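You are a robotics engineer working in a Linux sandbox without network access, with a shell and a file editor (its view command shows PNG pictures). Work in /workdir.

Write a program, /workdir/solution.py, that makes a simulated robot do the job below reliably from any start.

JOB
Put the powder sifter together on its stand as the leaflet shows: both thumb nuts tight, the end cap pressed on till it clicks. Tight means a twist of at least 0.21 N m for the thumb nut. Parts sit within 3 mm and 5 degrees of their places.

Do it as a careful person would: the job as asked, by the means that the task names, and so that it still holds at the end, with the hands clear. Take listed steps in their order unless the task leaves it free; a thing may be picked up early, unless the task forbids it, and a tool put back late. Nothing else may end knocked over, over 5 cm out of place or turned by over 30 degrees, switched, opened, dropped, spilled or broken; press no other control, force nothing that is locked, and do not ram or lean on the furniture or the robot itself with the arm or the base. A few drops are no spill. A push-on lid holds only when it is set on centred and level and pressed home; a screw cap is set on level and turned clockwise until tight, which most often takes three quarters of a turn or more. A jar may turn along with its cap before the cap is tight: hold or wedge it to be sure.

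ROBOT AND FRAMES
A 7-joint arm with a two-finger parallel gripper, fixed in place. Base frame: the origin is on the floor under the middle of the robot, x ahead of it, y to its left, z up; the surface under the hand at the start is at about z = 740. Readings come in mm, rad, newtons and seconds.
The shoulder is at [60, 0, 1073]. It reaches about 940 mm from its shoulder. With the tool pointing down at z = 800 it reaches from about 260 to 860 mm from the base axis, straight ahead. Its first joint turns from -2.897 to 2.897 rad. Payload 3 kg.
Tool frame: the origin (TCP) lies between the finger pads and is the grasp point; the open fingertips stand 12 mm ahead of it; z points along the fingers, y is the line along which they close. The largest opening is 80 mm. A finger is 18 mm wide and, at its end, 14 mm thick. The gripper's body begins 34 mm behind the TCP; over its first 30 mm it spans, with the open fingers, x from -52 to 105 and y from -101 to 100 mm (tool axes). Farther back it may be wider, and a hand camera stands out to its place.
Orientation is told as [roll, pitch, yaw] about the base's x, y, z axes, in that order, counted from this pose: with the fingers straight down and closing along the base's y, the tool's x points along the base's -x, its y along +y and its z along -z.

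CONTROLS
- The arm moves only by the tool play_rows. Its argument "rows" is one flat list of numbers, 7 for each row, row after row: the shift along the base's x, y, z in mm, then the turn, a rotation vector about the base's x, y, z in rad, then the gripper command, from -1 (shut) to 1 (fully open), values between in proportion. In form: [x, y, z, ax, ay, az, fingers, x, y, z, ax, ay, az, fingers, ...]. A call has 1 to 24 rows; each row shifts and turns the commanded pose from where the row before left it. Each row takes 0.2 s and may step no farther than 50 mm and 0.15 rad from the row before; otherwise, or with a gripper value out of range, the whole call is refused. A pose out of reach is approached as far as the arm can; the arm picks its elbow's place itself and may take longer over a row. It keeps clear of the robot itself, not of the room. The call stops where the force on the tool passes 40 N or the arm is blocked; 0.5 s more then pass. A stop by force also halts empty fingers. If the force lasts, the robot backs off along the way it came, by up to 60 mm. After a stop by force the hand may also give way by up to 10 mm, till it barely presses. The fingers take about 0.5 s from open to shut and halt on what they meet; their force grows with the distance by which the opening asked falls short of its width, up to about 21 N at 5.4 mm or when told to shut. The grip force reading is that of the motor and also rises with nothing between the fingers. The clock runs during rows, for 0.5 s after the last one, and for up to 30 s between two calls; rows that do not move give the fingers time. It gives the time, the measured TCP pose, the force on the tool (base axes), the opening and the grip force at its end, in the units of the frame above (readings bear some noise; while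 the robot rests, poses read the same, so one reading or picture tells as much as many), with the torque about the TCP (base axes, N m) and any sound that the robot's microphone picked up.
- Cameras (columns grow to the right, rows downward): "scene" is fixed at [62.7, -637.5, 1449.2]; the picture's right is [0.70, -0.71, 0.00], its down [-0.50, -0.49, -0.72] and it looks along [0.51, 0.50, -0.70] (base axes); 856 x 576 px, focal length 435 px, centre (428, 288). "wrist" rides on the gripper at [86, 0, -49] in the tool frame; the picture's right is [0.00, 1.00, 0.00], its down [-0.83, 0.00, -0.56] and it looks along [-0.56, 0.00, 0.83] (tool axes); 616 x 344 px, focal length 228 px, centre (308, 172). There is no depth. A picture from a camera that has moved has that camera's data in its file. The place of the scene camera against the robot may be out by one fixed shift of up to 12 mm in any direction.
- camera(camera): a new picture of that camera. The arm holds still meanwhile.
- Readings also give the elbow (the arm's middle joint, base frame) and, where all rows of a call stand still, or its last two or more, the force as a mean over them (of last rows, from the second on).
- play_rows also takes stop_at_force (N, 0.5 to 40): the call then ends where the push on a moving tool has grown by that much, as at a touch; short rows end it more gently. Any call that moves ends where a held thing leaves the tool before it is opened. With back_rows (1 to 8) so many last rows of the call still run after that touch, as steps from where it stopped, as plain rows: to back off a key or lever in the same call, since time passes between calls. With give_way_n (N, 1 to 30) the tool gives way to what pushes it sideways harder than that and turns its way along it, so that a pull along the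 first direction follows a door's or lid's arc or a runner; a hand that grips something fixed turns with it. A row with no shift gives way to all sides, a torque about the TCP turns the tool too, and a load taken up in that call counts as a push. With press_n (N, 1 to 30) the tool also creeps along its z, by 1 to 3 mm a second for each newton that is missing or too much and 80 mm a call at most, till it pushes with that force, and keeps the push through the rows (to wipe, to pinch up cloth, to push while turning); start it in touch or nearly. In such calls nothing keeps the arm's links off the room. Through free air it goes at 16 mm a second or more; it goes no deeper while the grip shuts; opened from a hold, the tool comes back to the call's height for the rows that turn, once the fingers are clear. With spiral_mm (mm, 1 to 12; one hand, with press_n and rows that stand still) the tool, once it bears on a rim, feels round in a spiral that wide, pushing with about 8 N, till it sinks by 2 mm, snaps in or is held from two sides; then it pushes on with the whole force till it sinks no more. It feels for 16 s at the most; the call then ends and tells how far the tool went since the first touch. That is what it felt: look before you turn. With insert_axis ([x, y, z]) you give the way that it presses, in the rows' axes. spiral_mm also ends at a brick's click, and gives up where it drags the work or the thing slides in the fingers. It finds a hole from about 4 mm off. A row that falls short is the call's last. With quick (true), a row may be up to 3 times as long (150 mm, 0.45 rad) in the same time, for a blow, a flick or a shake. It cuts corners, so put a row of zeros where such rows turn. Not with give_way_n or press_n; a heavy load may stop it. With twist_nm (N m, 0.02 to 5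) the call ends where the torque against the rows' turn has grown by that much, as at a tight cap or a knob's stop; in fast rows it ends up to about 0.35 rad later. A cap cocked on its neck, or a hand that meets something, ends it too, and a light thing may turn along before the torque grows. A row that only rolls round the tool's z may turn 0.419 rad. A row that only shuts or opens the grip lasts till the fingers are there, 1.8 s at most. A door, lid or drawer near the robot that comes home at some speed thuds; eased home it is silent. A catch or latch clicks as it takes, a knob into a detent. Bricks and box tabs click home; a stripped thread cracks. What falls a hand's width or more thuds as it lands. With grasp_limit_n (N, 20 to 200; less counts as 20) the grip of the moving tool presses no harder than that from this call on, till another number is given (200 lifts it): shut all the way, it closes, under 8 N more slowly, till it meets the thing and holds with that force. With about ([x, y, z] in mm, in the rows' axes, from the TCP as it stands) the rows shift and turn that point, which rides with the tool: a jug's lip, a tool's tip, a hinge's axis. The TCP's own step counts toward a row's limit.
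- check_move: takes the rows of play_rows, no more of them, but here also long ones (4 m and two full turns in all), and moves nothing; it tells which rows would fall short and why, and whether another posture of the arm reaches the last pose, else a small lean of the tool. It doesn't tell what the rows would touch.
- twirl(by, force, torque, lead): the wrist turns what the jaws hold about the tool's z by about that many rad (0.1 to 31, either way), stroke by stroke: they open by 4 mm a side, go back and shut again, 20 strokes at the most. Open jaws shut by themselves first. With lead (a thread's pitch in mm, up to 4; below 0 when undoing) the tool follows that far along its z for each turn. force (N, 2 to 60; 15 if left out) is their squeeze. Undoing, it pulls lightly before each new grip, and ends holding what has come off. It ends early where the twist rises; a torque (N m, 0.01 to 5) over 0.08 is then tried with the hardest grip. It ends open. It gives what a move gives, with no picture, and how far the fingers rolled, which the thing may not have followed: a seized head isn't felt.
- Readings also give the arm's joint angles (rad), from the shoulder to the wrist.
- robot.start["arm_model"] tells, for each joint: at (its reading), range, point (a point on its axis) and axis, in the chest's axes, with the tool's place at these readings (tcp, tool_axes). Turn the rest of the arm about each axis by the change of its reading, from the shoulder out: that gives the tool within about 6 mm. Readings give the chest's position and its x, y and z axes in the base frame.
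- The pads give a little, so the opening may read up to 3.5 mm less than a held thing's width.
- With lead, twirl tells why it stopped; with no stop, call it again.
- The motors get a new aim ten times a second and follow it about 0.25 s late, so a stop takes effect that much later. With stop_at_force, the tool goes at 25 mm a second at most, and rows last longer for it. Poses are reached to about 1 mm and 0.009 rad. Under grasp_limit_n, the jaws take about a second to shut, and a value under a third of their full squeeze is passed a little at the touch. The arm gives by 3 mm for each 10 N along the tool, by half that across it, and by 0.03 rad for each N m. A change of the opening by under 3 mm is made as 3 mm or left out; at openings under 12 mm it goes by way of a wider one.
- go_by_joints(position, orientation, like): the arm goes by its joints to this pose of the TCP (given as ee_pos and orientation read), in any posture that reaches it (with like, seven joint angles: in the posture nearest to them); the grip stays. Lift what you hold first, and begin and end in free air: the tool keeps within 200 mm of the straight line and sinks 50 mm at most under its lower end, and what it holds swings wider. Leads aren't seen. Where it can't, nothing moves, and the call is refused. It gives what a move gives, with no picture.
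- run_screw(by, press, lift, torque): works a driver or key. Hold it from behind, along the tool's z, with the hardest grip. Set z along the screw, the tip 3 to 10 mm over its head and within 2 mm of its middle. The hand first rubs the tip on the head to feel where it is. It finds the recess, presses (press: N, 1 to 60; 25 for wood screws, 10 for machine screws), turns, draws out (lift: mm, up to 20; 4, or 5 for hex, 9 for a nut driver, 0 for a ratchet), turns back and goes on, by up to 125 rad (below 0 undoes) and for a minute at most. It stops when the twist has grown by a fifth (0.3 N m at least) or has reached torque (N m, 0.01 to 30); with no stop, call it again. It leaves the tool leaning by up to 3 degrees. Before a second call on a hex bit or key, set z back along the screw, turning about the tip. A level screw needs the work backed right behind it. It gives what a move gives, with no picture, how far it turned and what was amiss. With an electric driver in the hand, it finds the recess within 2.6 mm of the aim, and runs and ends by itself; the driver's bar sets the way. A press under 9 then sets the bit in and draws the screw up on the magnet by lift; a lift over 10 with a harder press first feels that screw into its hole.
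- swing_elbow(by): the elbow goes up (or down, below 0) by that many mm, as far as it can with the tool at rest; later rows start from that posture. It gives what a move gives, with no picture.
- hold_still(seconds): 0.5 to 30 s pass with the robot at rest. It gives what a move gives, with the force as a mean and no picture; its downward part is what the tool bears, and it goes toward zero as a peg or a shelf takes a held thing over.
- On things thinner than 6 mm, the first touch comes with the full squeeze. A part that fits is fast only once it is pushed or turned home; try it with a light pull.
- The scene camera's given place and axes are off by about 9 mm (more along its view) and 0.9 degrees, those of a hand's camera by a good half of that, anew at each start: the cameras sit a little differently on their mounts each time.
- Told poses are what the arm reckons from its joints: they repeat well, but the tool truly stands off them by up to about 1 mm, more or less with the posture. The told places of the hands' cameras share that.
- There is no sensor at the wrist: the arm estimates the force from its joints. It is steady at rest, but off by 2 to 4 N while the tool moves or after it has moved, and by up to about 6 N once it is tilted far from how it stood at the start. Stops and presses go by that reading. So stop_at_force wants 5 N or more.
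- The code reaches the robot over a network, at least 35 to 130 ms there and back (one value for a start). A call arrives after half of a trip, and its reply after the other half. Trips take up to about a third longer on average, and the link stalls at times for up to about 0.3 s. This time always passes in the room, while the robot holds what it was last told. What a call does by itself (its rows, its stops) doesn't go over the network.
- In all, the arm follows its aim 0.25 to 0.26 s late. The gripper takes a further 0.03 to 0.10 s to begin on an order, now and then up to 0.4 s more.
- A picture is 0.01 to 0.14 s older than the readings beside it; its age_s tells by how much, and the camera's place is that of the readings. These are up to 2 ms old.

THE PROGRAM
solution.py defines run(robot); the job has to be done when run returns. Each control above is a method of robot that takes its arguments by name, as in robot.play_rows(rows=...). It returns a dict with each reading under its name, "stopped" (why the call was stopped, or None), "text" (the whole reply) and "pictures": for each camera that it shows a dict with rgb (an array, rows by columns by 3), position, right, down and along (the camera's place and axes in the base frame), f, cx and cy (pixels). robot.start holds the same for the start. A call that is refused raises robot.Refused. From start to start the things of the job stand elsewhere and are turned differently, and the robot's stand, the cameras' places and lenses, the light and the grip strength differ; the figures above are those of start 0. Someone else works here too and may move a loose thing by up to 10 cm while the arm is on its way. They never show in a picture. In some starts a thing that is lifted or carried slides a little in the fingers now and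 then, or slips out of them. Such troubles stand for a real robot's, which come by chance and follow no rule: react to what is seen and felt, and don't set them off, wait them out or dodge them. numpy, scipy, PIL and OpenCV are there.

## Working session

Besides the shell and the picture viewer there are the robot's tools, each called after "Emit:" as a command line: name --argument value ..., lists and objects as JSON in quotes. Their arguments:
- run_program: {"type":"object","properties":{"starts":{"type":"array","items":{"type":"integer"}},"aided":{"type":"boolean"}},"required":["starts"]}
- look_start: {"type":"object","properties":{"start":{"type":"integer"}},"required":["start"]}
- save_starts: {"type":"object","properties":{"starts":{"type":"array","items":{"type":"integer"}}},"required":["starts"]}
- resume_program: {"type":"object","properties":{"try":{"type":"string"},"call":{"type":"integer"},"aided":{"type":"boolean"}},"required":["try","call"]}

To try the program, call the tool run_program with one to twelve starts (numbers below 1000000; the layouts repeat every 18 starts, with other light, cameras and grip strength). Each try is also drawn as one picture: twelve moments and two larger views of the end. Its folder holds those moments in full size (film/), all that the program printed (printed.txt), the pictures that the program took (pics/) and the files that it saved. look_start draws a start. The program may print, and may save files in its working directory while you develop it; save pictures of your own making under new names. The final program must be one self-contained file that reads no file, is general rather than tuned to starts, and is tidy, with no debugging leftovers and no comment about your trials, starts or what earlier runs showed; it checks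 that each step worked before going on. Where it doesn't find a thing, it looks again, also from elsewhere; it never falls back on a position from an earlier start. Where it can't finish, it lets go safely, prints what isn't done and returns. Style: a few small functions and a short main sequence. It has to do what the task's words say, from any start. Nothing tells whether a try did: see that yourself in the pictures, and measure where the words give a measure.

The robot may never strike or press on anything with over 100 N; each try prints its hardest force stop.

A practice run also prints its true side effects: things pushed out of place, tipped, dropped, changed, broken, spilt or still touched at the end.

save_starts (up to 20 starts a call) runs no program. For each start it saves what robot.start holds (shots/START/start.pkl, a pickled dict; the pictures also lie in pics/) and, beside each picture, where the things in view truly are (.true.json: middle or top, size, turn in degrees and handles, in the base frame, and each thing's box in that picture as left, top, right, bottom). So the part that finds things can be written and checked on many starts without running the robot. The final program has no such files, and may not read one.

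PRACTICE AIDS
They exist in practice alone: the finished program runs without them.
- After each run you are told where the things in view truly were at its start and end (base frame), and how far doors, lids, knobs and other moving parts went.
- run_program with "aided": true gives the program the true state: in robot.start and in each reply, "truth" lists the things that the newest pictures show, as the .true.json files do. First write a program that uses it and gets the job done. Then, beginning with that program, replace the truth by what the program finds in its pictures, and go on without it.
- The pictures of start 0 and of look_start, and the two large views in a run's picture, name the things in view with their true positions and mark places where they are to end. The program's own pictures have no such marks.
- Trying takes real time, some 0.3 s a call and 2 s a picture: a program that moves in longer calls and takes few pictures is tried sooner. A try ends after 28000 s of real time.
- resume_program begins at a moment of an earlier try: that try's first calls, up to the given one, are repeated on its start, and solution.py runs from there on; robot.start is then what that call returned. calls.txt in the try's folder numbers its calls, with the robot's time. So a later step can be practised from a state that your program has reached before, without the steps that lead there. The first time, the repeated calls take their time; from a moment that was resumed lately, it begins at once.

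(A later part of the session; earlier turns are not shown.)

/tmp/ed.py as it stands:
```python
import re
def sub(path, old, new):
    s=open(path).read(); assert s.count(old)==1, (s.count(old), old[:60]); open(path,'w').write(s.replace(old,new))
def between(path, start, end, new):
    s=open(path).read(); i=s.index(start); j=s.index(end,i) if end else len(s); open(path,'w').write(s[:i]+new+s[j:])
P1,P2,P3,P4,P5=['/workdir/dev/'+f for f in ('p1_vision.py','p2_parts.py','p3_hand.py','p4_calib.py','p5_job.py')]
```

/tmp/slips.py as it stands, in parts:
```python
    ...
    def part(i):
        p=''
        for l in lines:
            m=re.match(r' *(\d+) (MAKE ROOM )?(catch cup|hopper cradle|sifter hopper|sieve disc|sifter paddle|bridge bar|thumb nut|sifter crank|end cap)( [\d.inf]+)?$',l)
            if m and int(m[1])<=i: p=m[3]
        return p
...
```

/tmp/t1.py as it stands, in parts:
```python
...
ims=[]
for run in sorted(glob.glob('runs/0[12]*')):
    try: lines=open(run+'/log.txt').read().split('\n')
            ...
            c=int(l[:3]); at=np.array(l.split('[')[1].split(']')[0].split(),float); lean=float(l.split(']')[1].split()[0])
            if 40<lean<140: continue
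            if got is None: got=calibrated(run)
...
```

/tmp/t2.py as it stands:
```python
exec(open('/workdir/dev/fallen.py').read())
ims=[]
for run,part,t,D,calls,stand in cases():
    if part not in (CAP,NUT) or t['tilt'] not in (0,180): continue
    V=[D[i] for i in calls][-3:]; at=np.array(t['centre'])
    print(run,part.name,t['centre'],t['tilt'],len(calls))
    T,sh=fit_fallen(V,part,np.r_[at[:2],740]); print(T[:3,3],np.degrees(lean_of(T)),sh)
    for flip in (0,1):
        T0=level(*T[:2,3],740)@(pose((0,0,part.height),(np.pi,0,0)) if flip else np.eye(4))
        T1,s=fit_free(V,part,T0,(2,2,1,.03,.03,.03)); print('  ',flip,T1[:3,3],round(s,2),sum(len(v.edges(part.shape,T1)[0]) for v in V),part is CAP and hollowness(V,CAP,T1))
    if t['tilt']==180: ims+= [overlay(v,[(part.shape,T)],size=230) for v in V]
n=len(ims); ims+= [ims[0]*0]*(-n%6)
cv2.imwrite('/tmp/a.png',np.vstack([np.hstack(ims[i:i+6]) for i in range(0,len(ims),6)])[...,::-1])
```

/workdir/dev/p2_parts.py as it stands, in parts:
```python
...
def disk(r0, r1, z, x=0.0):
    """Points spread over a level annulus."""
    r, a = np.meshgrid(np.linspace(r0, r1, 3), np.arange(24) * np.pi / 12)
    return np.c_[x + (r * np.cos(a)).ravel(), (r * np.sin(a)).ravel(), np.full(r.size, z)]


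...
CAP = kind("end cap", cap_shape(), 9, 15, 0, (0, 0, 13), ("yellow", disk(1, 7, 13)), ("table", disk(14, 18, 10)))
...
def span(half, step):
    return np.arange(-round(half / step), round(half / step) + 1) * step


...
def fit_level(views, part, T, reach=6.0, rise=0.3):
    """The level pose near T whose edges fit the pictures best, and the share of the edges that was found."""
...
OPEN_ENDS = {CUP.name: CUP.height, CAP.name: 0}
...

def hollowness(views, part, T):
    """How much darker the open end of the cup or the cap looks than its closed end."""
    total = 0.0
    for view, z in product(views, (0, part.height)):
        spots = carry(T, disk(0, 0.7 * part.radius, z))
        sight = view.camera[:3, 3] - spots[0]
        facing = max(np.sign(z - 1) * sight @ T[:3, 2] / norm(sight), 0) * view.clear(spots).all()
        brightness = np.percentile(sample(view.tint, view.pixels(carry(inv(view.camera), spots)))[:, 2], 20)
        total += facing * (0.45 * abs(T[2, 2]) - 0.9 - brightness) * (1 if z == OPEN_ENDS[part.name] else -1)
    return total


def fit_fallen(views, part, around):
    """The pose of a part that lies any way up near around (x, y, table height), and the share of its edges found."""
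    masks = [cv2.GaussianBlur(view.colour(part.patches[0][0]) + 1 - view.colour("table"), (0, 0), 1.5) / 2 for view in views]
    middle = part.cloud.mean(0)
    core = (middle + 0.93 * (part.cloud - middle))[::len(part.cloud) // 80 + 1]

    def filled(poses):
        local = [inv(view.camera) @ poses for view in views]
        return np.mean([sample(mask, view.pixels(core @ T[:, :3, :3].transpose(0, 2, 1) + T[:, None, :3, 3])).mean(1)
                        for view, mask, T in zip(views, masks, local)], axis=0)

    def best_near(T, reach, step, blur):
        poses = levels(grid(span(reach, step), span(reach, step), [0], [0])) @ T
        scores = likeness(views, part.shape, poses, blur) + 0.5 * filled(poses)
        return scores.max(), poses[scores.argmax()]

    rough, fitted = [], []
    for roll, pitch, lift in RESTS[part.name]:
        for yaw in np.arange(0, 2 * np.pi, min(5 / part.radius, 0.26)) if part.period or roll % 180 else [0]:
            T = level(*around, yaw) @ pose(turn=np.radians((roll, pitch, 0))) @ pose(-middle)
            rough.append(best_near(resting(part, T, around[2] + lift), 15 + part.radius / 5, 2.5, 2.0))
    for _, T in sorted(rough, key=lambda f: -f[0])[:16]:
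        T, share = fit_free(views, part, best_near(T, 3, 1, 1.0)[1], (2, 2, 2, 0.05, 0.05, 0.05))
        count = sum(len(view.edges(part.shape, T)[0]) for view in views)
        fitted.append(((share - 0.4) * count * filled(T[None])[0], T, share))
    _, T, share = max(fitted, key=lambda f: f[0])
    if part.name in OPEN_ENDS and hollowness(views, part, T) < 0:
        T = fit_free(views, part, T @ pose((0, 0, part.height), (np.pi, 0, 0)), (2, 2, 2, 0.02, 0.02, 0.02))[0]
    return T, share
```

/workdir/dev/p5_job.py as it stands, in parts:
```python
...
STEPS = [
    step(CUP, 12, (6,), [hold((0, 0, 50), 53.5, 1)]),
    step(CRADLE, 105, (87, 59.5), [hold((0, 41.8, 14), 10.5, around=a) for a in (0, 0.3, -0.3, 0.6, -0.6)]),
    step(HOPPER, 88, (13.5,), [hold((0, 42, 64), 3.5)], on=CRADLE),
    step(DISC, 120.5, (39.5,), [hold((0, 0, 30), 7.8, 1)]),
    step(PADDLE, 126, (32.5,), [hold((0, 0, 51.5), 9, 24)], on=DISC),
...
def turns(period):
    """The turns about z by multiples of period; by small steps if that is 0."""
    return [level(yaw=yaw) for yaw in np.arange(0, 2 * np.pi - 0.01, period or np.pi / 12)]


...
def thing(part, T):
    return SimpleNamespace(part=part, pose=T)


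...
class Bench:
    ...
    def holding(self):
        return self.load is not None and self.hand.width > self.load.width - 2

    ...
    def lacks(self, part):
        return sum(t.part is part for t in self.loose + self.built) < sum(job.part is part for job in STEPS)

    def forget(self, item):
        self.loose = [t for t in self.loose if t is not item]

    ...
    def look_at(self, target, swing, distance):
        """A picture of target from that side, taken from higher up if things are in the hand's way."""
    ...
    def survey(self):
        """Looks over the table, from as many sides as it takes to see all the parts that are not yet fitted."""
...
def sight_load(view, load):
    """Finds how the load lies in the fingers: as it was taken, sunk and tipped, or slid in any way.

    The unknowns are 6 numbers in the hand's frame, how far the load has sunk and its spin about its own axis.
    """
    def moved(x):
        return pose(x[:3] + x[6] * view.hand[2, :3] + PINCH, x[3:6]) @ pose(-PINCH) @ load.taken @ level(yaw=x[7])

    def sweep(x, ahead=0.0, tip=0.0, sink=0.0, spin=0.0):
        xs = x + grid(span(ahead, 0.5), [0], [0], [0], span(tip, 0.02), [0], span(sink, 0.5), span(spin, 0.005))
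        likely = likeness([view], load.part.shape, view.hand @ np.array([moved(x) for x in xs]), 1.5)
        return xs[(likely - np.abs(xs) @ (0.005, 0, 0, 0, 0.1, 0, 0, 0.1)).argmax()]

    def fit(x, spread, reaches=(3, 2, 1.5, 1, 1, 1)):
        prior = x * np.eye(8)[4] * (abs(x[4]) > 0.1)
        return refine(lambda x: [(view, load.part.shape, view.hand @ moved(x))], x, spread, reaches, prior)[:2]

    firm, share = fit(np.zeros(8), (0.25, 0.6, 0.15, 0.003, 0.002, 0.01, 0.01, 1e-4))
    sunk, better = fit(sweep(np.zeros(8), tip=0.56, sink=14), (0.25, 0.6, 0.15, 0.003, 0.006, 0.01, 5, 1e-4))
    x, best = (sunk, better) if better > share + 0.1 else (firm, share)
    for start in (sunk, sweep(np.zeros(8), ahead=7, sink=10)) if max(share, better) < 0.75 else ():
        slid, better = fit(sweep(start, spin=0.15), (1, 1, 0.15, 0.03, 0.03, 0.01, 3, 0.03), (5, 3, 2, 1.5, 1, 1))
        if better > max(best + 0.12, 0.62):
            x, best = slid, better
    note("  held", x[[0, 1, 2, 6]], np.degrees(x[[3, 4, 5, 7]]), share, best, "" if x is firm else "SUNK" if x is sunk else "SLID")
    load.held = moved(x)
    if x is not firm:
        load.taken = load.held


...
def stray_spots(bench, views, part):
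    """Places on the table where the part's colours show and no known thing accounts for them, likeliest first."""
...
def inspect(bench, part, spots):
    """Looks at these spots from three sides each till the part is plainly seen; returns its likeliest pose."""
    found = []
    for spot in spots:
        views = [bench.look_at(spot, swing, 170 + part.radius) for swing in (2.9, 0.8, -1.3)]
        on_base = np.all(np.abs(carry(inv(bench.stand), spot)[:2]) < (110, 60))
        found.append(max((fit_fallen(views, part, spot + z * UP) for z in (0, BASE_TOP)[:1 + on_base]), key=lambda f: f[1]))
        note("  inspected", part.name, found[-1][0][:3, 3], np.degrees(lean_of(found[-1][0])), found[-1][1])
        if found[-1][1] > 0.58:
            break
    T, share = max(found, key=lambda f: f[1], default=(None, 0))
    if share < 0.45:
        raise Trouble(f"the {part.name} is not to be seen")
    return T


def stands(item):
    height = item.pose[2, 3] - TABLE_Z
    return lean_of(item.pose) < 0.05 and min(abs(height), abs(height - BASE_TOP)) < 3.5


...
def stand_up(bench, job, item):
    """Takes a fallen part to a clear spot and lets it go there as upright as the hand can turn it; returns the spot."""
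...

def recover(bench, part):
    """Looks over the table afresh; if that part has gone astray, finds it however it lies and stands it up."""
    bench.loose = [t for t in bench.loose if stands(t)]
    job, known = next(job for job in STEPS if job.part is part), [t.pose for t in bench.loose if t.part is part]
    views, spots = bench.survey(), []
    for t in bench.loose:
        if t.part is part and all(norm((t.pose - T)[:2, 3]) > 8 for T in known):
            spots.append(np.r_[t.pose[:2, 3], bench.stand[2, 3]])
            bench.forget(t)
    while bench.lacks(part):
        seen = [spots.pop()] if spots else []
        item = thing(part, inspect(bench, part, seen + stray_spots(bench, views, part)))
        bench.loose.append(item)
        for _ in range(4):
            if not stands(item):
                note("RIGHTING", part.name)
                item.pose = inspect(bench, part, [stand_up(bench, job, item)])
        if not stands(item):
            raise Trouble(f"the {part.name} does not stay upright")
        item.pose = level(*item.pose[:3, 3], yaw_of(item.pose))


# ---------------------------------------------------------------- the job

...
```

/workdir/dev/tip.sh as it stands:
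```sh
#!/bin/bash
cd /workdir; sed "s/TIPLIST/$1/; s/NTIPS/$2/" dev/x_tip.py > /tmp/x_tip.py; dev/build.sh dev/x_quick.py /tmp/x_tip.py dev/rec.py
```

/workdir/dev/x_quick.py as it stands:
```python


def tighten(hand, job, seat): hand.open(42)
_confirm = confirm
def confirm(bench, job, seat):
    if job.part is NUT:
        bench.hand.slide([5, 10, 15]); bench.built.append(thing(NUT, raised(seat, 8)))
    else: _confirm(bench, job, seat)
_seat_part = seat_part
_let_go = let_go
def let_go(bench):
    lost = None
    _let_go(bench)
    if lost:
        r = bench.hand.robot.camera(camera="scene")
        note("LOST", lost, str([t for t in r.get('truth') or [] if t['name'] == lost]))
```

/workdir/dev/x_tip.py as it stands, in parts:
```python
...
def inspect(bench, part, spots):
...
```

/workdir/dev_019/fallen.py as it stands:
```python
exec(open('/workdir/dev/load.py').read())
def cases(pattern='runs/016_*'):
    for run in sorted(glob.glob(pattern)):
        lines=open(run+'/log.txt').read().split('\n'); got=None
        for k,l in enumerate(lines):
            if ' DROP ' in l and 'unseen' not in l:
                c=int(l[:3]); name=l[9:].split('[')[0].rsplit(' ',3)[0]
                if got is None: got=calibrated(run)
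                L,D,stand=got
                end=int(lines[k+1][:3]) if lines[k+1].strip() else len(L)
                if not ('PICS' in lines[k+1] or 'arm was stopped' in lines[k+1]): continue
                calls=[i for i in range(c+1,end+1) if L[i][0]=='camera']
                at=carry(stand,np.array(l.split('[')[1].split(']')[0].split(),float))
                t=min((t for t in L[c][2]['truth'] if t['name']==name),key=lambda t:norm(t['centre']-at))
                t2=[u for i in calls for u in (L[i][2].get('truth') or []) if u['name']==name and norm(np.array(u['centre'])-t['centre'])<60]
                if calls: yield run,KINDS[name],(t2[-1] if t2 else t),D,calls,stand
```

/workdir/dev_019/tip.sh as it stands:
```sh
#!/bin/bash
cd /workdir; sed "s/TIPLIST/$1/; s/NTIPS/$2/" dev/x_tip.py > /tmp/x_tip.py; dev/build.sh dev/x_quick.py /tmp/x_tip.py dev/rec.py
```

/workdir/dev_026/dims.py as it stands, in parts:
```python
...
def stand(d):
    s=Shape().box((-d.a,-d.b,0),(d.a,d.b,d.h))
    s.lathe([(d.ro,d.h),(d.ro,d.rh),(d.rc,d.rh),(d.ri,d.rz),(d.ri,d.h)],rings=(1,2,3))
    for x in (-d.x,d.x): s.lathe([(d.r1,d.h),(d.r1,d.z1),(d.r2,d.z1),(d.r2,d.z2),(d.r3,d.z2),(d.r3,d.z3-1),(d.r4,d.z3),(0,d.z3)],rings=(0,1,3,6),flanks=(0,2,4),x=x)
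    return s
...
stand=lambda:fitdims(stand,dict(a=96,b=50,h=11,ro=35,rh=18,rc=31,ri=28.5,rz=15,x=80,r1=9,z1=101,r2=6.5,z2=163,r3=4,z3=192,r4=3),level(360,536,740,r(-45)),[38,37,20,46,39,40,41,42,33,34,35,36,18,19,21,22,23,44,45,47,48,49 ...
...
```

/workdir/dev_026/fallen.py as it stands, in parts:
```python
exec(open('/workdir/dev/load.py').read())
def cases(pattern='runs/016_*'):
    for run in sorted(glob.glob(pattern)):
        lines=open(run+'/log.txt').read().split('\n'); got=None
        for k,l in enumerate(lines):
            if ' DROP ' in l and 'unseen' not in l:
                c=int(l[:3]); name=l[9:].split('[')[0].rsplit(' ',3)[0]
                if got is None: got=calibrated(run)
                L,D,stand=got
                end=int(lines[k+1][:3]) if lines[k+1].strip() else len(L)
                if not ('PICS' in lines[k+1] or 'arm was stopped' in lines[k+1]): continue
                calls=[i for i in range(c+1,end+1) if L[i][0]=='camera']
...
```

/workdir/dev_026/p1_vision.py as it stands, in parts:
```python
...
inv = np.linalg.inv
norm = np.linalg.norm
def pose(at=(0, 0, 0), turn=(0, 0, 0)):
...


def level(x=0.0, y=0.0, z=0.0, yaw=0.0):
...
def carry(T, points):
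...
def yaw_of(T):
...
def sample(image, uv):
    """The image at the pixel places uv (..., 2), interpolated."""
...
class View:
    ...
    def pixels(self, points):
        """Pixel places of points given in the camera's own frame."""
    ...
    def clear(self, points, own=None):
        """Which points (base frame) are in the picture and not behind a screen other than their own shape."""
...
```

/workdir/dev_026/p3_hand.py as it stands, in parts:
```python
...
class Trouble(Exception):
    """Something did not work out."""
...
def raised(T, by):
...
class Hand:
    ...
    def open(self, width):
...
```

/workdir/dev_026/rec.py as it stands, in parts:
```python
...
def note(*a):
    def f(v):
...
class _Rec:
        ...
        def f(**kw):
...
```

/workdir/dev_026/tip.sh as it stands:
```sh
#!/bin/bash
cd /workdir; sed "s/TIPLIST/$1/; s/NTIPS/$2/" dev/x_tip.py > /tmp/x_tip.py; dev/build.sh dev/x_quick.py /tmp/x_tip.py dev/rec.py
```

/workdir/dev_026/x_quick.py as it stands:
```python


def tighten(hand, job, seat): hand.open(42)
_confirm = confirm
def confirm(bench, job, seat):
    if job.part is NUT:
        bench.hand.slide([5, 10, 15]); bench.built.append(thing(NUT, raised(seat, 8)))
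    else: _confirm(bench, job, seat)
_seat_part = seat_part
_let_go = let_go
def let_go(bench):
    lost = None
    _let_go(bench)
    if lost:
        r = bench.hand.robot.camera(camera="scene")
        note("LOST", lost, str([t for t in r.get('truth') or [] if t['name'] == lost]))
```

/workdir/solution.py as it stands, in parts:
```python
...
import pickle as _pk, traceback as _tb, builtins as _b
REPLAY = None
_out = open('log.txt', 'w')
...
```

View /tmp/a.png

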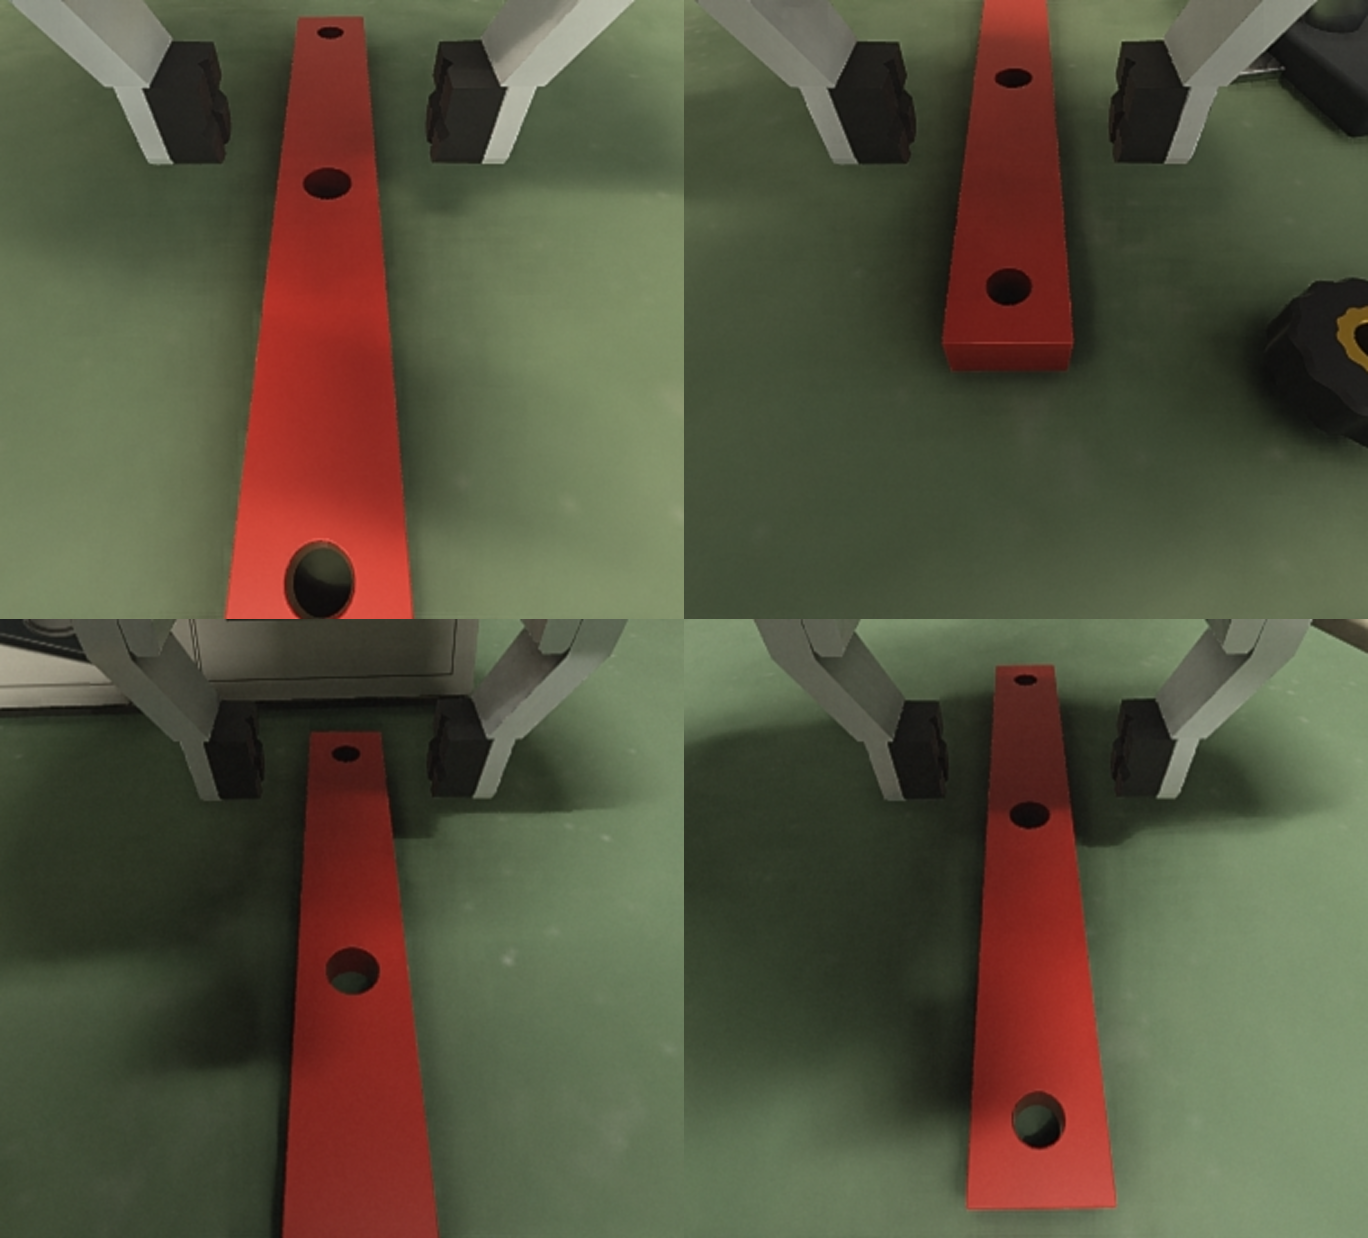

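```bash
cd /workdir; cat > /tmp/e.py <<'E'
exec(open('/tmp/ed.py').read())
between(P2,'def hollowness(','def fit_fallen(','''def hollowness(views, part, T):
    """How much darker the open end of the cup, or the bore of the cap, looks than the closed end."""
    def brightness(view, spots):
        return np.percentile(sample(view.tint, view.pixels(carry(inv(view.camera) @ T, spots)))[:, 2], 20)

    total = 0.0
    for view, z in product(views, (0, part.height)):
        face = disk(0, 0.7 * part.radius, z)
        sight = view.camera[:3, 3] - carry(T, face[0])
        facing = max(np.sign(z - 1) * sight @ T[:3, 2] / norm(sight), 0) * view.clear(carry(T, face)).all()
        if part is CAP:
            darkness = brightness(view, disk(5, 7.5, z)) - brightness(view, disk(0, 3, z)) - 0.25
        else:
            darkness = 0.45 * abs(T[2, 2]) - 0.9 - brightness(view, face)
        total += facing * darkness * (1 if z == OPEN_ENDS[part.name] else -1)
    return total


''')
sub(P5,"self.hand.width > self.load.width - 2","self.hand.width > 0.55 * self.load.width")
sub(P5,'''span(sink, 0.5), span(spin, 0.005))''','''span(sink, 0.5) - sink / 3, span(spin, 0.005))''')
sub(P5,"tip=0.56, sink=14)","tip=0.56, sink=18)")
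sub(P5,"ahead=7, sink=10)","ahead=7, sink=12)")
sub(P5,'''    """Looks at these spots from three sides each till the part is plainly seen; returns its likeliest pose."""''','''    """Looks at these spots from three sides each till the part is plainly seen; returns its likeliest pose, or None."""''')
sub(P5,'''    if share < 0.45:
        raise Trouble(f"the {part.name} is not to be seen")
    return T
''','''    return T if share > 0.45 else None


def sight_in_seat(bench, job):
    """The pose of a part that has dropped into its seat, turned any way."""
    seat = raised(bench.stand @ job.seat, job.proud)
    views = [bench.look_at(seat[:3, 3], swing, 220) for swing in (1.2, 0.0)]
    T, share = max((fit_level(views, job.part, seat @ turn, reach=5, rise=0.7) for turn in turns(0)), key=lambda f: f[1])
    note("  in seat", (inv(seat) @ T)[:3, 3], np.degrees(yaw_of(inv(seat) @ T)), share)
    if share < 0.55:
        raise Trouble(f"the {job.part.name} is not to be seen")
    return T
''')
between(P5,'def recover(','# ---------------------------------------------------------------- the job','''def right(bench, job, item):
    """Turns the item till it stands."""
    for turns_left in range(4, -1, -1):
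        if stands(item):
            item.pose = level(*item.pose[:3, 3], yaw_of(item.pose))
            return
        note("RIGHTING", item.part.name)
        T = inspect(bench, item.part, [stand_up(bench, job, item)]) if turns_left else None
        if T is None:
            bench.forget(item)
            raise Trouble(f"the {item.part.name} does not stay upright")
        item.pose = T


def recover(bench, part):
    """Looks over the table afresh; if that part has gone astray, finds it however it lies and stands it up."""
    bench.loose = [t for t in bench.loose if stands(t)]
    job = next(job for job in STEPS[len(bench.built):] if job.part is part)
    known = [t.pose for t in bench.loose if t.part is part]
    views, spots = bench.survey(), []
    for t in bench.loose:
        if t.part is part and all(norm((t.pose - T)[:2, 3]) > 8 for T in known):
            spots.append(np.r_[t.pose[:2, 3], bench.stand[2, 3]])
            bench.forget(t)
    while bench.lacks(part):
        seen = [spots.pop()] if spots else []
        T = inspect(bench, part, seen + stray_spots(bench, views, part))
        if T is None:
            bench.loose.insert(0, thing(part, sight_in_seat(bench, job)))
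            return
        bench.loose.append(thing(part, T))
        right(bench, job, bench.loose[-1])


''')
E
python3 /tmp/e.py; cat /tmp/cfg.py; sed -i 's/runs\/0\[12\]\*/runs\/02*/; s/if 40<lean<140: continue//; s/for flip in (0,1):/for flip in ():/' /tmp/t1.py; python3 /tmp/t1.py | paste - - | cut -c1-250; python3 /tmp/t2.py
```

```text
NAMES='cup cradle hopper disc paddle bar nut crank cap'.split(); COUNT=3
runs/022_start100 535   inspected end cap [386.8 450.8 740.7] 0.53 0.91 []	[386.79070021 450.77933871 740.73291355] 0.5952985965205904 0.9046454767726161 0.8250533061328212
runs/022_start100 565   inspected end cap [386.8 450.7 740.9] 0.27 0.93 []	[386.75673651 450.73787517 740.85514391] 0.2689371244551395 0.9243902439024391 0.8148092440144785
runs/022_start100 595   inspected end cap [387.1 450.9 740.5] 0.39 0.91 []	[387.04656997 450.85299672 740.50711596] 0.41329760819337025 0.9068627450980392 0.8524558129330629
runs/022_start100 623   inspected end cap [386.8 450.6 740.7] 0.38 0.90 []	[386.76892631 450.57420274 740.68386882] 0.4112083774445488 0.9073170731707317 0.8146503894510728
runs/022_start100 651   inspected end cap [386.8 450.8 740.1] 0.55 0.89 []	[386.82562039 450.76240756 740.10083457] 0.5625191288944363 0.8899755501222494 0.8485296442225283
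runs/026_start137 328   inspected end cap [408.7 293.8 740.4] 0.82 0.89 [([408.0, 294.0, 748.0], 0)]	[408.67696833 293.81016885 740.33876481] 0.8500577437361049 0.8731707317073171 0.6798888147342128
runs/026_start141 347   inspected end cap [425.0 135.3 740.2] 0.20 0.91 [([425.0, 135.0, 748.0], 0)]	[424.99110613 135.30429739 740.15327104] 0.20298591748288805 0.9095354523227384 0.7367904212080668
runs/026_start148 323   inspected end cap [465.6 545.1 753.3] 179.74 0.80 [([465.0, 545.0, 748.0], 0)]	[465.59946279 545.08508127 740.20164187] 0.2964266813641065 0.7995910020449898 0.7764349574104454
runs/026_start148 351   inspected end cap [590.6 358.4 748.7] 88.83 0.48 [([590.0, 364.0, 749.0], 90)]	[590.85466492 356.75713116 748.49455423] 89.78882269512903 0.8470588235294118 0.23070546253290516
runs/026_start148 378   inspected end cap [587.5 365.2 749.1] 91.37 0.83 [([589.0, 360.0, 749.0], 90)]	[591.7518758  352.58860129 748.82361053] 89.34542550080599 0.8198198198198198 0.2759537545560352
runs/026_start148 406   inspected end cap [572.5 358.5 748.6] 89.02 0.89 [([572.0, 366.0, 749.0], 90)]	[572.53231187 358.53477365 748.52119072] 88.94353218684577 0.8731343283582089 0.3059094086426397
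runs/026_start148 432   inspected end cap [565.6 353.3 748.5] 89.71 0.89 [([567.0, 361.0, 749.0], 90)]	[565.67782145 353.26204469 748.34772383] 89.54023411803492 0.8864197530864197 0.31467952350810935
runs/026_start148 457   inspected end cap [558.9 347.8 748.4] 88.67 0.87 [([561.0, 355.0, 749.0], 90)]	[558.98725725 347.7439451  748.30975581] 88.68827052651592 0.8533007334963325 0.3737881011530627
runs/027_start135 399   inspected end cap [484.1 298.7 748.8] 89.09 0.90 [([486.0, 291.0, 749.0], 90)]	[484.13359635 298.67945435 748.87296073] 89.01568402870477 0.9051918735891648 0.2535795210758356
runs/027_start135 424   inspected end cap [504.0 323.8 740.3] 0.28 0.96 [([504.0, 324.0, 748.0], 0)]	[503.94699436 323.80353139 740.4067508 ] 0.23697108426031205 0.9439024390243902 0.7135354940169887
runs/027_start141 457   inspected end cap [174.1 822.8 740.2] 0.29 0.94 [([174.0, 823.0, 748.0], 0)]	[174.15127998 822.77652702 740.24626861] 0.28858676838314806 0.9387254901960784 0.736891680714348
runs/027_start148 423   inspected end cap [616.3 622.1 753.2] 179.39 0.96 [([616.0, 622.0, 748.0], 0)]	[616.36067794 622.25674688 740.12779881] 0.5775133223411624 0.9536585365853658 0.8694691953001463
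runs/027_start148 441   inspected end cap [616.1 622.0 753.7] 179.55 0.93 [([616.0, 622.0, 748.0], 0)]	[616.19330372 622.04767266 740.63732573] 0.5096057375564493 0.9266503667481663 0.958781709105757
runs/027_start148 459   inspected end cap [616.5 622.2 754.3] 179.42 0.92 [([616.0, 622.0, 748.0], 0)]	[616.64211403 622.19433493 741.20441496] 0.4927931050779582 0.9119804400977995 0.9051718016582118
runs/027_start148 479   inspected end cap [616.5 622.2 753.4] 179.36 0.94 [([616.0, 622.0, 748.0], 0)]	[616.61438068 622.24637437 740.33829582] 0.669413889491196 0.9292682926829269 0.9648727984371422
runs/027_start148 498   inspected end cap [616.2 622.3 754.1] 179.30 0.94 [([616.0, 622.0, 748.0], 0)]	[616.39548252 622.3667742  740.92215904] 0.7385943566526065 0.9266503667481663 0.9036571651791215
runs/016_start81 end cap [498.0, 444.0, 747.0] 180 4
[498.16858534 443.97792033 754.8778848 ] 178.24525813700842 0.9221311475409836
   0 [498.10060438 444.31608557 741.96386188] 0.91 410 -2.4456141406886296
   1 [498.17001527 443.98500036 754.89004519] 0.91 488 2.9694747164200317
```

```bash
cd /workdir; dev/tip.sh "'cap'.split()" 1; sed -i "s/^REPLAY = None/REPLAY = ('027_start140', 131)/" solution.py; sed -n '128,134p' runs/027_start140/calls.txt
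```

```text
128 232.4 s play_rows
129 233.8 s play_rows
130 233.9 s camera
131 238.5 s play_rows
132 239.5 s swing_elbow
133 240.7 s play_rows
134 242.1 s play_rows
```

Emit:
resume_program --try "027_start140" --call 131 --aided true

```text
start 140: the program ran to its end; ended at 971 s after 527 calls; force stops 0; side effects: none; picture: runs/028_start140/film.png
truly, at the start (base frame, mm): catch cup middle [257.0, 689.0, 770.0], turned 75.0 degrees; hopper cradle middle [44.0, 720.0, 746.0], turned 47.0 degrees; sifter hopper middle [63.0, 557.0, 776.0], turned -175.0 degrees; sieve disc middle [419.0, 255.0, 759.0], turned -43.0 degrees; sifter paddle middle [442.0, 371.0, 788.0], turned -46.0 degrees; bridge bar middle [571.0, 403.0, 746.0], turned 111.0 degrees; sifter crank middle [419.0, 503.0, 759.0], turned -108.0 degrees; thumb nut middle [237.0, 450.0, 748.0], turned -49.0 degrees; thumb nut middle [176.0, 492.0, 748.0], turned 47.0 degrees; end cap middle [359.0, 436.0, 748.0], turned 9.0 degrees; peg block middle [442.0, 371.0, 754.0], turned -46.0 degrees
truly, at the end (base frame, mm): catch cup middle [254.0, 566.0, 782.0], turned 90.0 degrees; hopper cradle middle [254.0, 566.0, 851.0], turned 135.0 degrees; sifter hopper middle [254.0, 566.0, 864.0], turned -174.0 degrees; sieve disc middle [255.0, 566.0, 880.0], turned -13.0 degrees; sifter paddle middle [256.0, 566.0, 902.0], turned -6.0 degrees; bridge bar middle [255.0, 566.0, 911.0], turned 135.0 degrees; sifter crank middle [217.0, 553.0, 914.0], turned -54.0 degrees; thumb nut middle [198.0, 622.0, 932.0], turned 28.0 degrees; thumb nut middle [311.0, 509.0, 932.0], turned 137.0 degrees; end cap middle [256.0, 566.0, 938.0], turned -49.0 degrees; leaflet middle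 [558.0, 705.0, 873.0], turned -57.0 degrees
```

```bash
cd /workdir; sed -n '/ sifter paddle$/,$p' runs/028_start140/log.txt | grep -v "drift\|lifts\|base \|elbow" | cut -c1-170 | head -120
```

```text
118 sifter paddle
118   grip 0.29 [-0.0 -0.0 51.5] gaps [59.7 73.7 87.3 81.0 85.1 70.9] twist 0.76 lean 0.00 stretch 449.67
123   approach [0.4 -0.2 -0.2] [442.8 371.6 752.0] 0.89
130   held [0.5 -0.1 -0.0 -20.0] [0.4 0.6 1.1 10.1] 0.35 0.88 SLID
130     true-est (hand) [0.3 0.4 0.3] tilt 0 est 0.69
130   seating 0.39 [27.7 43.8 42.2 58.1 105.4 99.0] 0.14
133   held [-0.1 -0.1 -0.0 -0.0] [0.0 0.0 -0.3 -0.0] 0.57 0.57 
133     true-est (hand) [-0.7 0.8 0.4] tilt 0 est 0.48
136   lowered [0.4 -0.5 37.1] [0.4 0.4 -0.5] [-1.3 1.1 3.1] stopped in row 23: the force on the tool changed b
137   held [-0.1 -0.2 -0.0 -0.0] [-0.0 0.0 -0.3 -0.0] 0.60 0.60 
137     true-est (hand) [-1.0 0.8 0.2] tilt 0 est 0.42
140   rests [0.3 -1.1 0.6] 0.26 0.60
140 bridge bar
140   grip 11.94 [0.0 0.0 14.0] gaps [10.3 24.3 34.1 50.3 45.8 99.0] twist 1.28 lean 0.00 stretch 575.42
146   approach [-0.5 -0.4 -0.2] [572.3 403.0 740.1] 1.00
151   held [-0.1 -0.2 0.0 0.0] [0.0 0.0 0.0 0.0] 0.96 0.96 
151     true-est (hand) [0.5 0.8 0.5] tilt 0 est 0.03
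151   seating 11.18 [8.2 12.6 13.8 13.8 79.8 99.0] 1.11
153   held [-0.0 -0.2 0.0 0.0] [0.0 0.0 0.0 0.0] 0.96 0.96 
153     true-est (hand) [0.5 0.6 -0.2] tilt 0 est 0.14
157   lowered [-0.2 -0.1 35.9] [0.4 -0.5 0.5] [-1.3 -0.2 1.5] stopped in row 5: the force on the tool changed by
158   held [0.0 -0.3 -0.0 -0.0] [0.0 0.1 -0.0 -0.0] 0.87 0.87 
158     true-est (hand) [-0.2 0.9 -0.1] tilt 0 est 0.14
161   rests [-0.6 0.6 0.4] -0.04 0.94
161 thumb nut
161   grip 7.09 [0.0 0.0 16.0] gaps [12.3 12.6 33.9 14.1 14.8 99.0] twist -0.15 lean 0.00 stretch 410.15
166   approach [-0.3 0.7 0.3] [237.6 450.0 740.6] 0.63
173   held [-0.2 -0.3 -0.1 -0.0] [0.0 -0.0 -0.0 0.0] 0.53 0.53 
173     true-est (hand) [-0.0 1.0 -0.2] tilt 0 est 0.01
173   seating 0.77 [6.9 17.7 33.9 27.6 98.4 99.0] 1.00
175   held [-0.2 -0.3 -0.1 -0.0] [0.0 -0.0 0.0 0.0] 0.61 0.61 
175     true-est (hand) [0.9 0.5 -0.8] tilt 1 est 0.14
179   lowered [0.2 -0.4 19.6] [-0.2 -0.1 8.4] [-1.7 0.7 0.3] stopped in row 10: the force on the tool changed b
180   held [-0.3 -0.3 -0.3 -0.0] [0.0 0.0 0.0 0.0] 0.60 0.60 
180     true-est (hand) [0.5 1.0 -0.9] tilt 0 est 0.12
183 thumb nut
183   grip 29.03 [0.0 0.0 17.0] gaps [12.3 26.0 40.5 13.5 26.3 85.7] twist -0.55 lean 7.00 stretch 413.64
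188   approach [-0.3 0.6 -0.4] [176.6 491.9 740.0] 0.67
194   held [0.1 -0.2 0.0 0.0] [-0.0 -0.0 0.0 -0.0] 0.69 0.69 
194     true-est (hand) [-0.4 0.4 -0.2] tilt 0 est 0.03
194   seating 1.65 [7.1 18.4 35.0 35.0 101.0 99.0] 1.24
196   held [0.0 -0.3 0.0 0.0] [-0.0 -0.0 0.0 0.0] 0.61 0.61 
196     true-est (hand) [0.6 0.7 0.2] tilt 0 est 0.22
200   lowered [-0.0 -0.4 20.0] [-0.1 0.1 8.1] [-2.2 -2.0 1.9] stopped in row 10: the force on the tool changed b
201   held [-0.1 -0.2 -0.1 -0.0] [-0.0 0.0 0.0 -0.0] 0.62 0.62 
201     true-est (hand) [0.4 0.8 -0.6] tilt 0 est 0.29
204 sifter crank
204   grip 65.56 [42.0 0.0 32.9] gaps [26.2 38.5 32.3 47.7 35.9 12.0] twist -0.22 lean 21.00 stretch 593.21
208   approach [0.4 0.4 -0.5] [426.7 523.2 739.5] 0.82
213   held [0.1 -0.2 0.0 0.0] [-0.1 0.0 0.3 0.0] 0.93 0.93 
213     true-est (hand) [-1.0 0.7 -0.5] tilt 0 est 0.06
213   seating 1.55 [5.8 24.2 33.6 31.3 86.6 99.0] 0.65
215   held [-0.1 -0.2 -0.0 -0.0] [0.0 0.0 0.3 0.0] 0.79 0.79 
215     true-est (hand) [-0.2 1.0 0.3] tilt 0 est 0.43
220   lowered [0.6 0.3 23.7] [-0.3 0.7 11.2] [-2.1 0.7 3.4] stopped in row 11: the force on the tool changed b
221   held [-0.1 -0.3 -0.0 -0.0] [0.0 0.0 0.2 -0.0] 0.92 0.92 
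221     true-est (hand) [-0.8 0.8 0.7] tilt 1 est 0.38
221   BLOCKED [-0.3 0.9 11.2] 0.38
223   held [-0.1 -0.3 -0.0 -0.0] [0.0 0.0 0.4 0.0] 0.82 0.82 
223     true-est (hand) [-0.9 0.6 0.1] tilt 1 est 0.40
227   lowered [-0.9 1.3 15.9] [-1.2 1.1 11.9] [0.4 0.4 3.0] stopped in row 7: the force on the tool changed by
228   held [-0.0 -0.3 -0.0 -0.0] [0.0 -0.0 0.3 0.0] 0.82 0.82 
228     true-est (hand) [-0.7 1.3 0.2] tilt 1 est 0.37
228   BLOCKED [-1.2 1.2 11.9] 0.37
230   held [0.0 -0.2 0.0 0.0] [0.0 0.0 0.3 0.0] 0.79 0.79 
230     true-est (hand) [0.0 1.3 0.0] tilt 1 est 0.34
234   lowered [0.7 1.7 16.8] [-0.6 1.5 11.0] [-3.2 0.1 1.2] stopped in row 8: the force on the tool changed by
235   held [0.2 -0.2 0.1 0.0] [0.0 -0.0 0.4 0.0] 0.77 0.77 
235     true-est (hand) [-0.3 1.1 0.2] tilt 2 est 0.55
235   BLOCKED [-0.8 1.6 11.0] 0.55
237   held [0.0 -0.1 0.0 1.2] [-0.0 0.1 0.7 0.0] 0.79 0.93 SUNK
237     true-est (hand) [-0.1 1.1 -0.2] tilt 2 est 0.37
240   lowered [-2.4 1.6 15.8] [-2.3 1.7 13.0] [-0.5 -0.4 1.4] stopped in row 6: the force on the tool changed by
241   held [-0.1 -0.1 -0.0 -0.0] [0.0 0.0 0.3 0.0] 0.81 0.81 
241     true-est (hand) [0.6 1.0 -0.4] tilt 2 est 0.48
241   BLOCKED [-2.2 1.5 13.0] 0.48
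243   held [-0.1 -0.1 -0.0 -0.0] [0.0 0.0 0.2 0.0] 0.88 0.88 
243     true-est (hand) [-0.3 0.4 -0.2] tilt 2 est 0.46
248   lowered [-1.8 2.9 17.3] [-1.1 3.3 9.4] [-0.7 -1.6 2.3] stopped in row 7: the force on the tool changed by
249   held [0.0 0.2 -0.0 -4.8] [-0.0 -28.6 0.2 0.0] 0.15 0.47 SUNK
249     true-est (hand) [-0.7 2.2 -0.1] tilt 22 est 28.66
249   BLOCKED [-7.8 6.7 26.1] 28.66
251   held [-0.4 0.9 -0.0 -2.9] [-2.4 0.5 0.4 1.7] 0.26 0.86 SLID
251     true-est (hand) [-1.2 1.9 3.5] tilt 22 est 28.11
254   lowered [-2.6 1.0 26.7] [-2.9 1.4 15.2] [-2.4 0.7 -0.8] stopped in row 11: the force on the tool changed b
255   held [1.0 0.9 0.0 1.5] [-0.4 -1.7 0.2 1.7] 0.20 0.86 SLID
255     true-est (hand) [-2.4 1.5 2.7] tilt 2 est 1.62
255   BLOCKED [-4.7 1.3 17.0] 1.62
257   held [-0.0 0.0 0.0 0.0] [-0.0 -0.0 0.0 0.0] 0.82 0.82 
257     true-est (hand) [-3.2 2.0 3.2] tilt 2 est 1.73
261   lowered [-1.1 2.4 23.0] [-1.0 2.8 7.8] [-2.3 0.0 -0.2] stopped in row 14: the force on the tool changed b
262   held [0.2 0.0 0.1 -2.0] [-0.0 -0.2 0.0 0.0] 0.73 0.87 SUNK
262     true-est (hand) [-4.9 1.9 4.1] tilt 2 est 0.22
262   BLOCKED [-1.2 3.0 5.8] 0.22
264   held [0.1 -0.1 0.0 -0.0] [-0.0 -0.0 0.1 0.0] 0.77 0.77 
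264     true-est (hand) [-5.0 1.8 4.1] tilt 2 est 0.38
269   lowered [-3.2 0.2 9.3] [-2.4 0.5 7.0] [-2.2 -1.1 -0.4] stopped in row 5: the force on the tool changed by
270   held [-0.1 -0.2 -0.0 -0.0] [-0.0 0.0 0.3 0.0] 0.74 0.74 
270     true-est (hand) [-4.5 2.3 4.0] tilt 3 est 0.41
270   BLOCKED [-2.2 0.3 7.1] 0.41
272   held [-0.1 0.4 -0.0 -0.1] [-1.3 0.4 0.2 1.1] 0.69 0.88 SLID
272     true-est (hand) [-4.6 1.3 4.7] tilt 2 est 0.59
275   lowered [-0.5 -1.4 12.2] [-0.1 -0.5 5.2] [-2.5 1.0 -1.1] stopped in row 8: the force on the tool changed by
276   held [0.2 0.6 0.0 2.1] [-0.1 -0.8 0.1 0.4] 0.65 0.83 SLID
276     true-est (hand) [-4.0 1.5 2.5] tilt 2 est 0.75
276   BLOCKED [-0.9 -0.7 7.6] 0.75
278   held [0.1 -0.0 0.0 0.0] [-0.0 -0.0 0.0 0.0] 0.73 0.73 
278     true-est (hand) [-4.0 1.1 3.2] tilt 2 est 0.76
283   lowered [-2.6 0.3 12.8] [-2.2 1.0 7.2] [1.5 -1.5 0.1] stopped in row 7: the force on the tool changed by
284   held [-0.0 0.1 -0.0 0.0] [0.0 0.0 -0.1 -0.0] 0.90 0.90 
284     true-est (hand) [-4.3 1.3 2.8] tilt 2 est 0.08
284   BLOCKED [-2.2 0.9 7.2] 0.08
285 TROUBLE the sifter crank does not go into its place
286   seating 247.59 [26.8 32.3 35.3 16.5 0.7 77.2] -0.35
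288   held [0.3 0.2 0.2 0.0] [0.0 -0.0 -0.1 0.0] 0.94 0.94 
288     true-est (hand) [-4.4 1.2 1.7] tilt 2 est 0.23
293   lowered [-0.5 0.1 20.2] [0.4 0.1 -3.3] [-3.0 -1.5 0.2] no stop
294   held [0.0 -0.2 0.0 0.0] [-0.0 -0.0 -0.1 0.0] 0.92 0.92 
294     true-est (hand) [-4.3 1.1 2.9] tilt 2 est 0.15
305 survey 3 crank[425. 524.]0.85 cap[361. 436.]0.81
```

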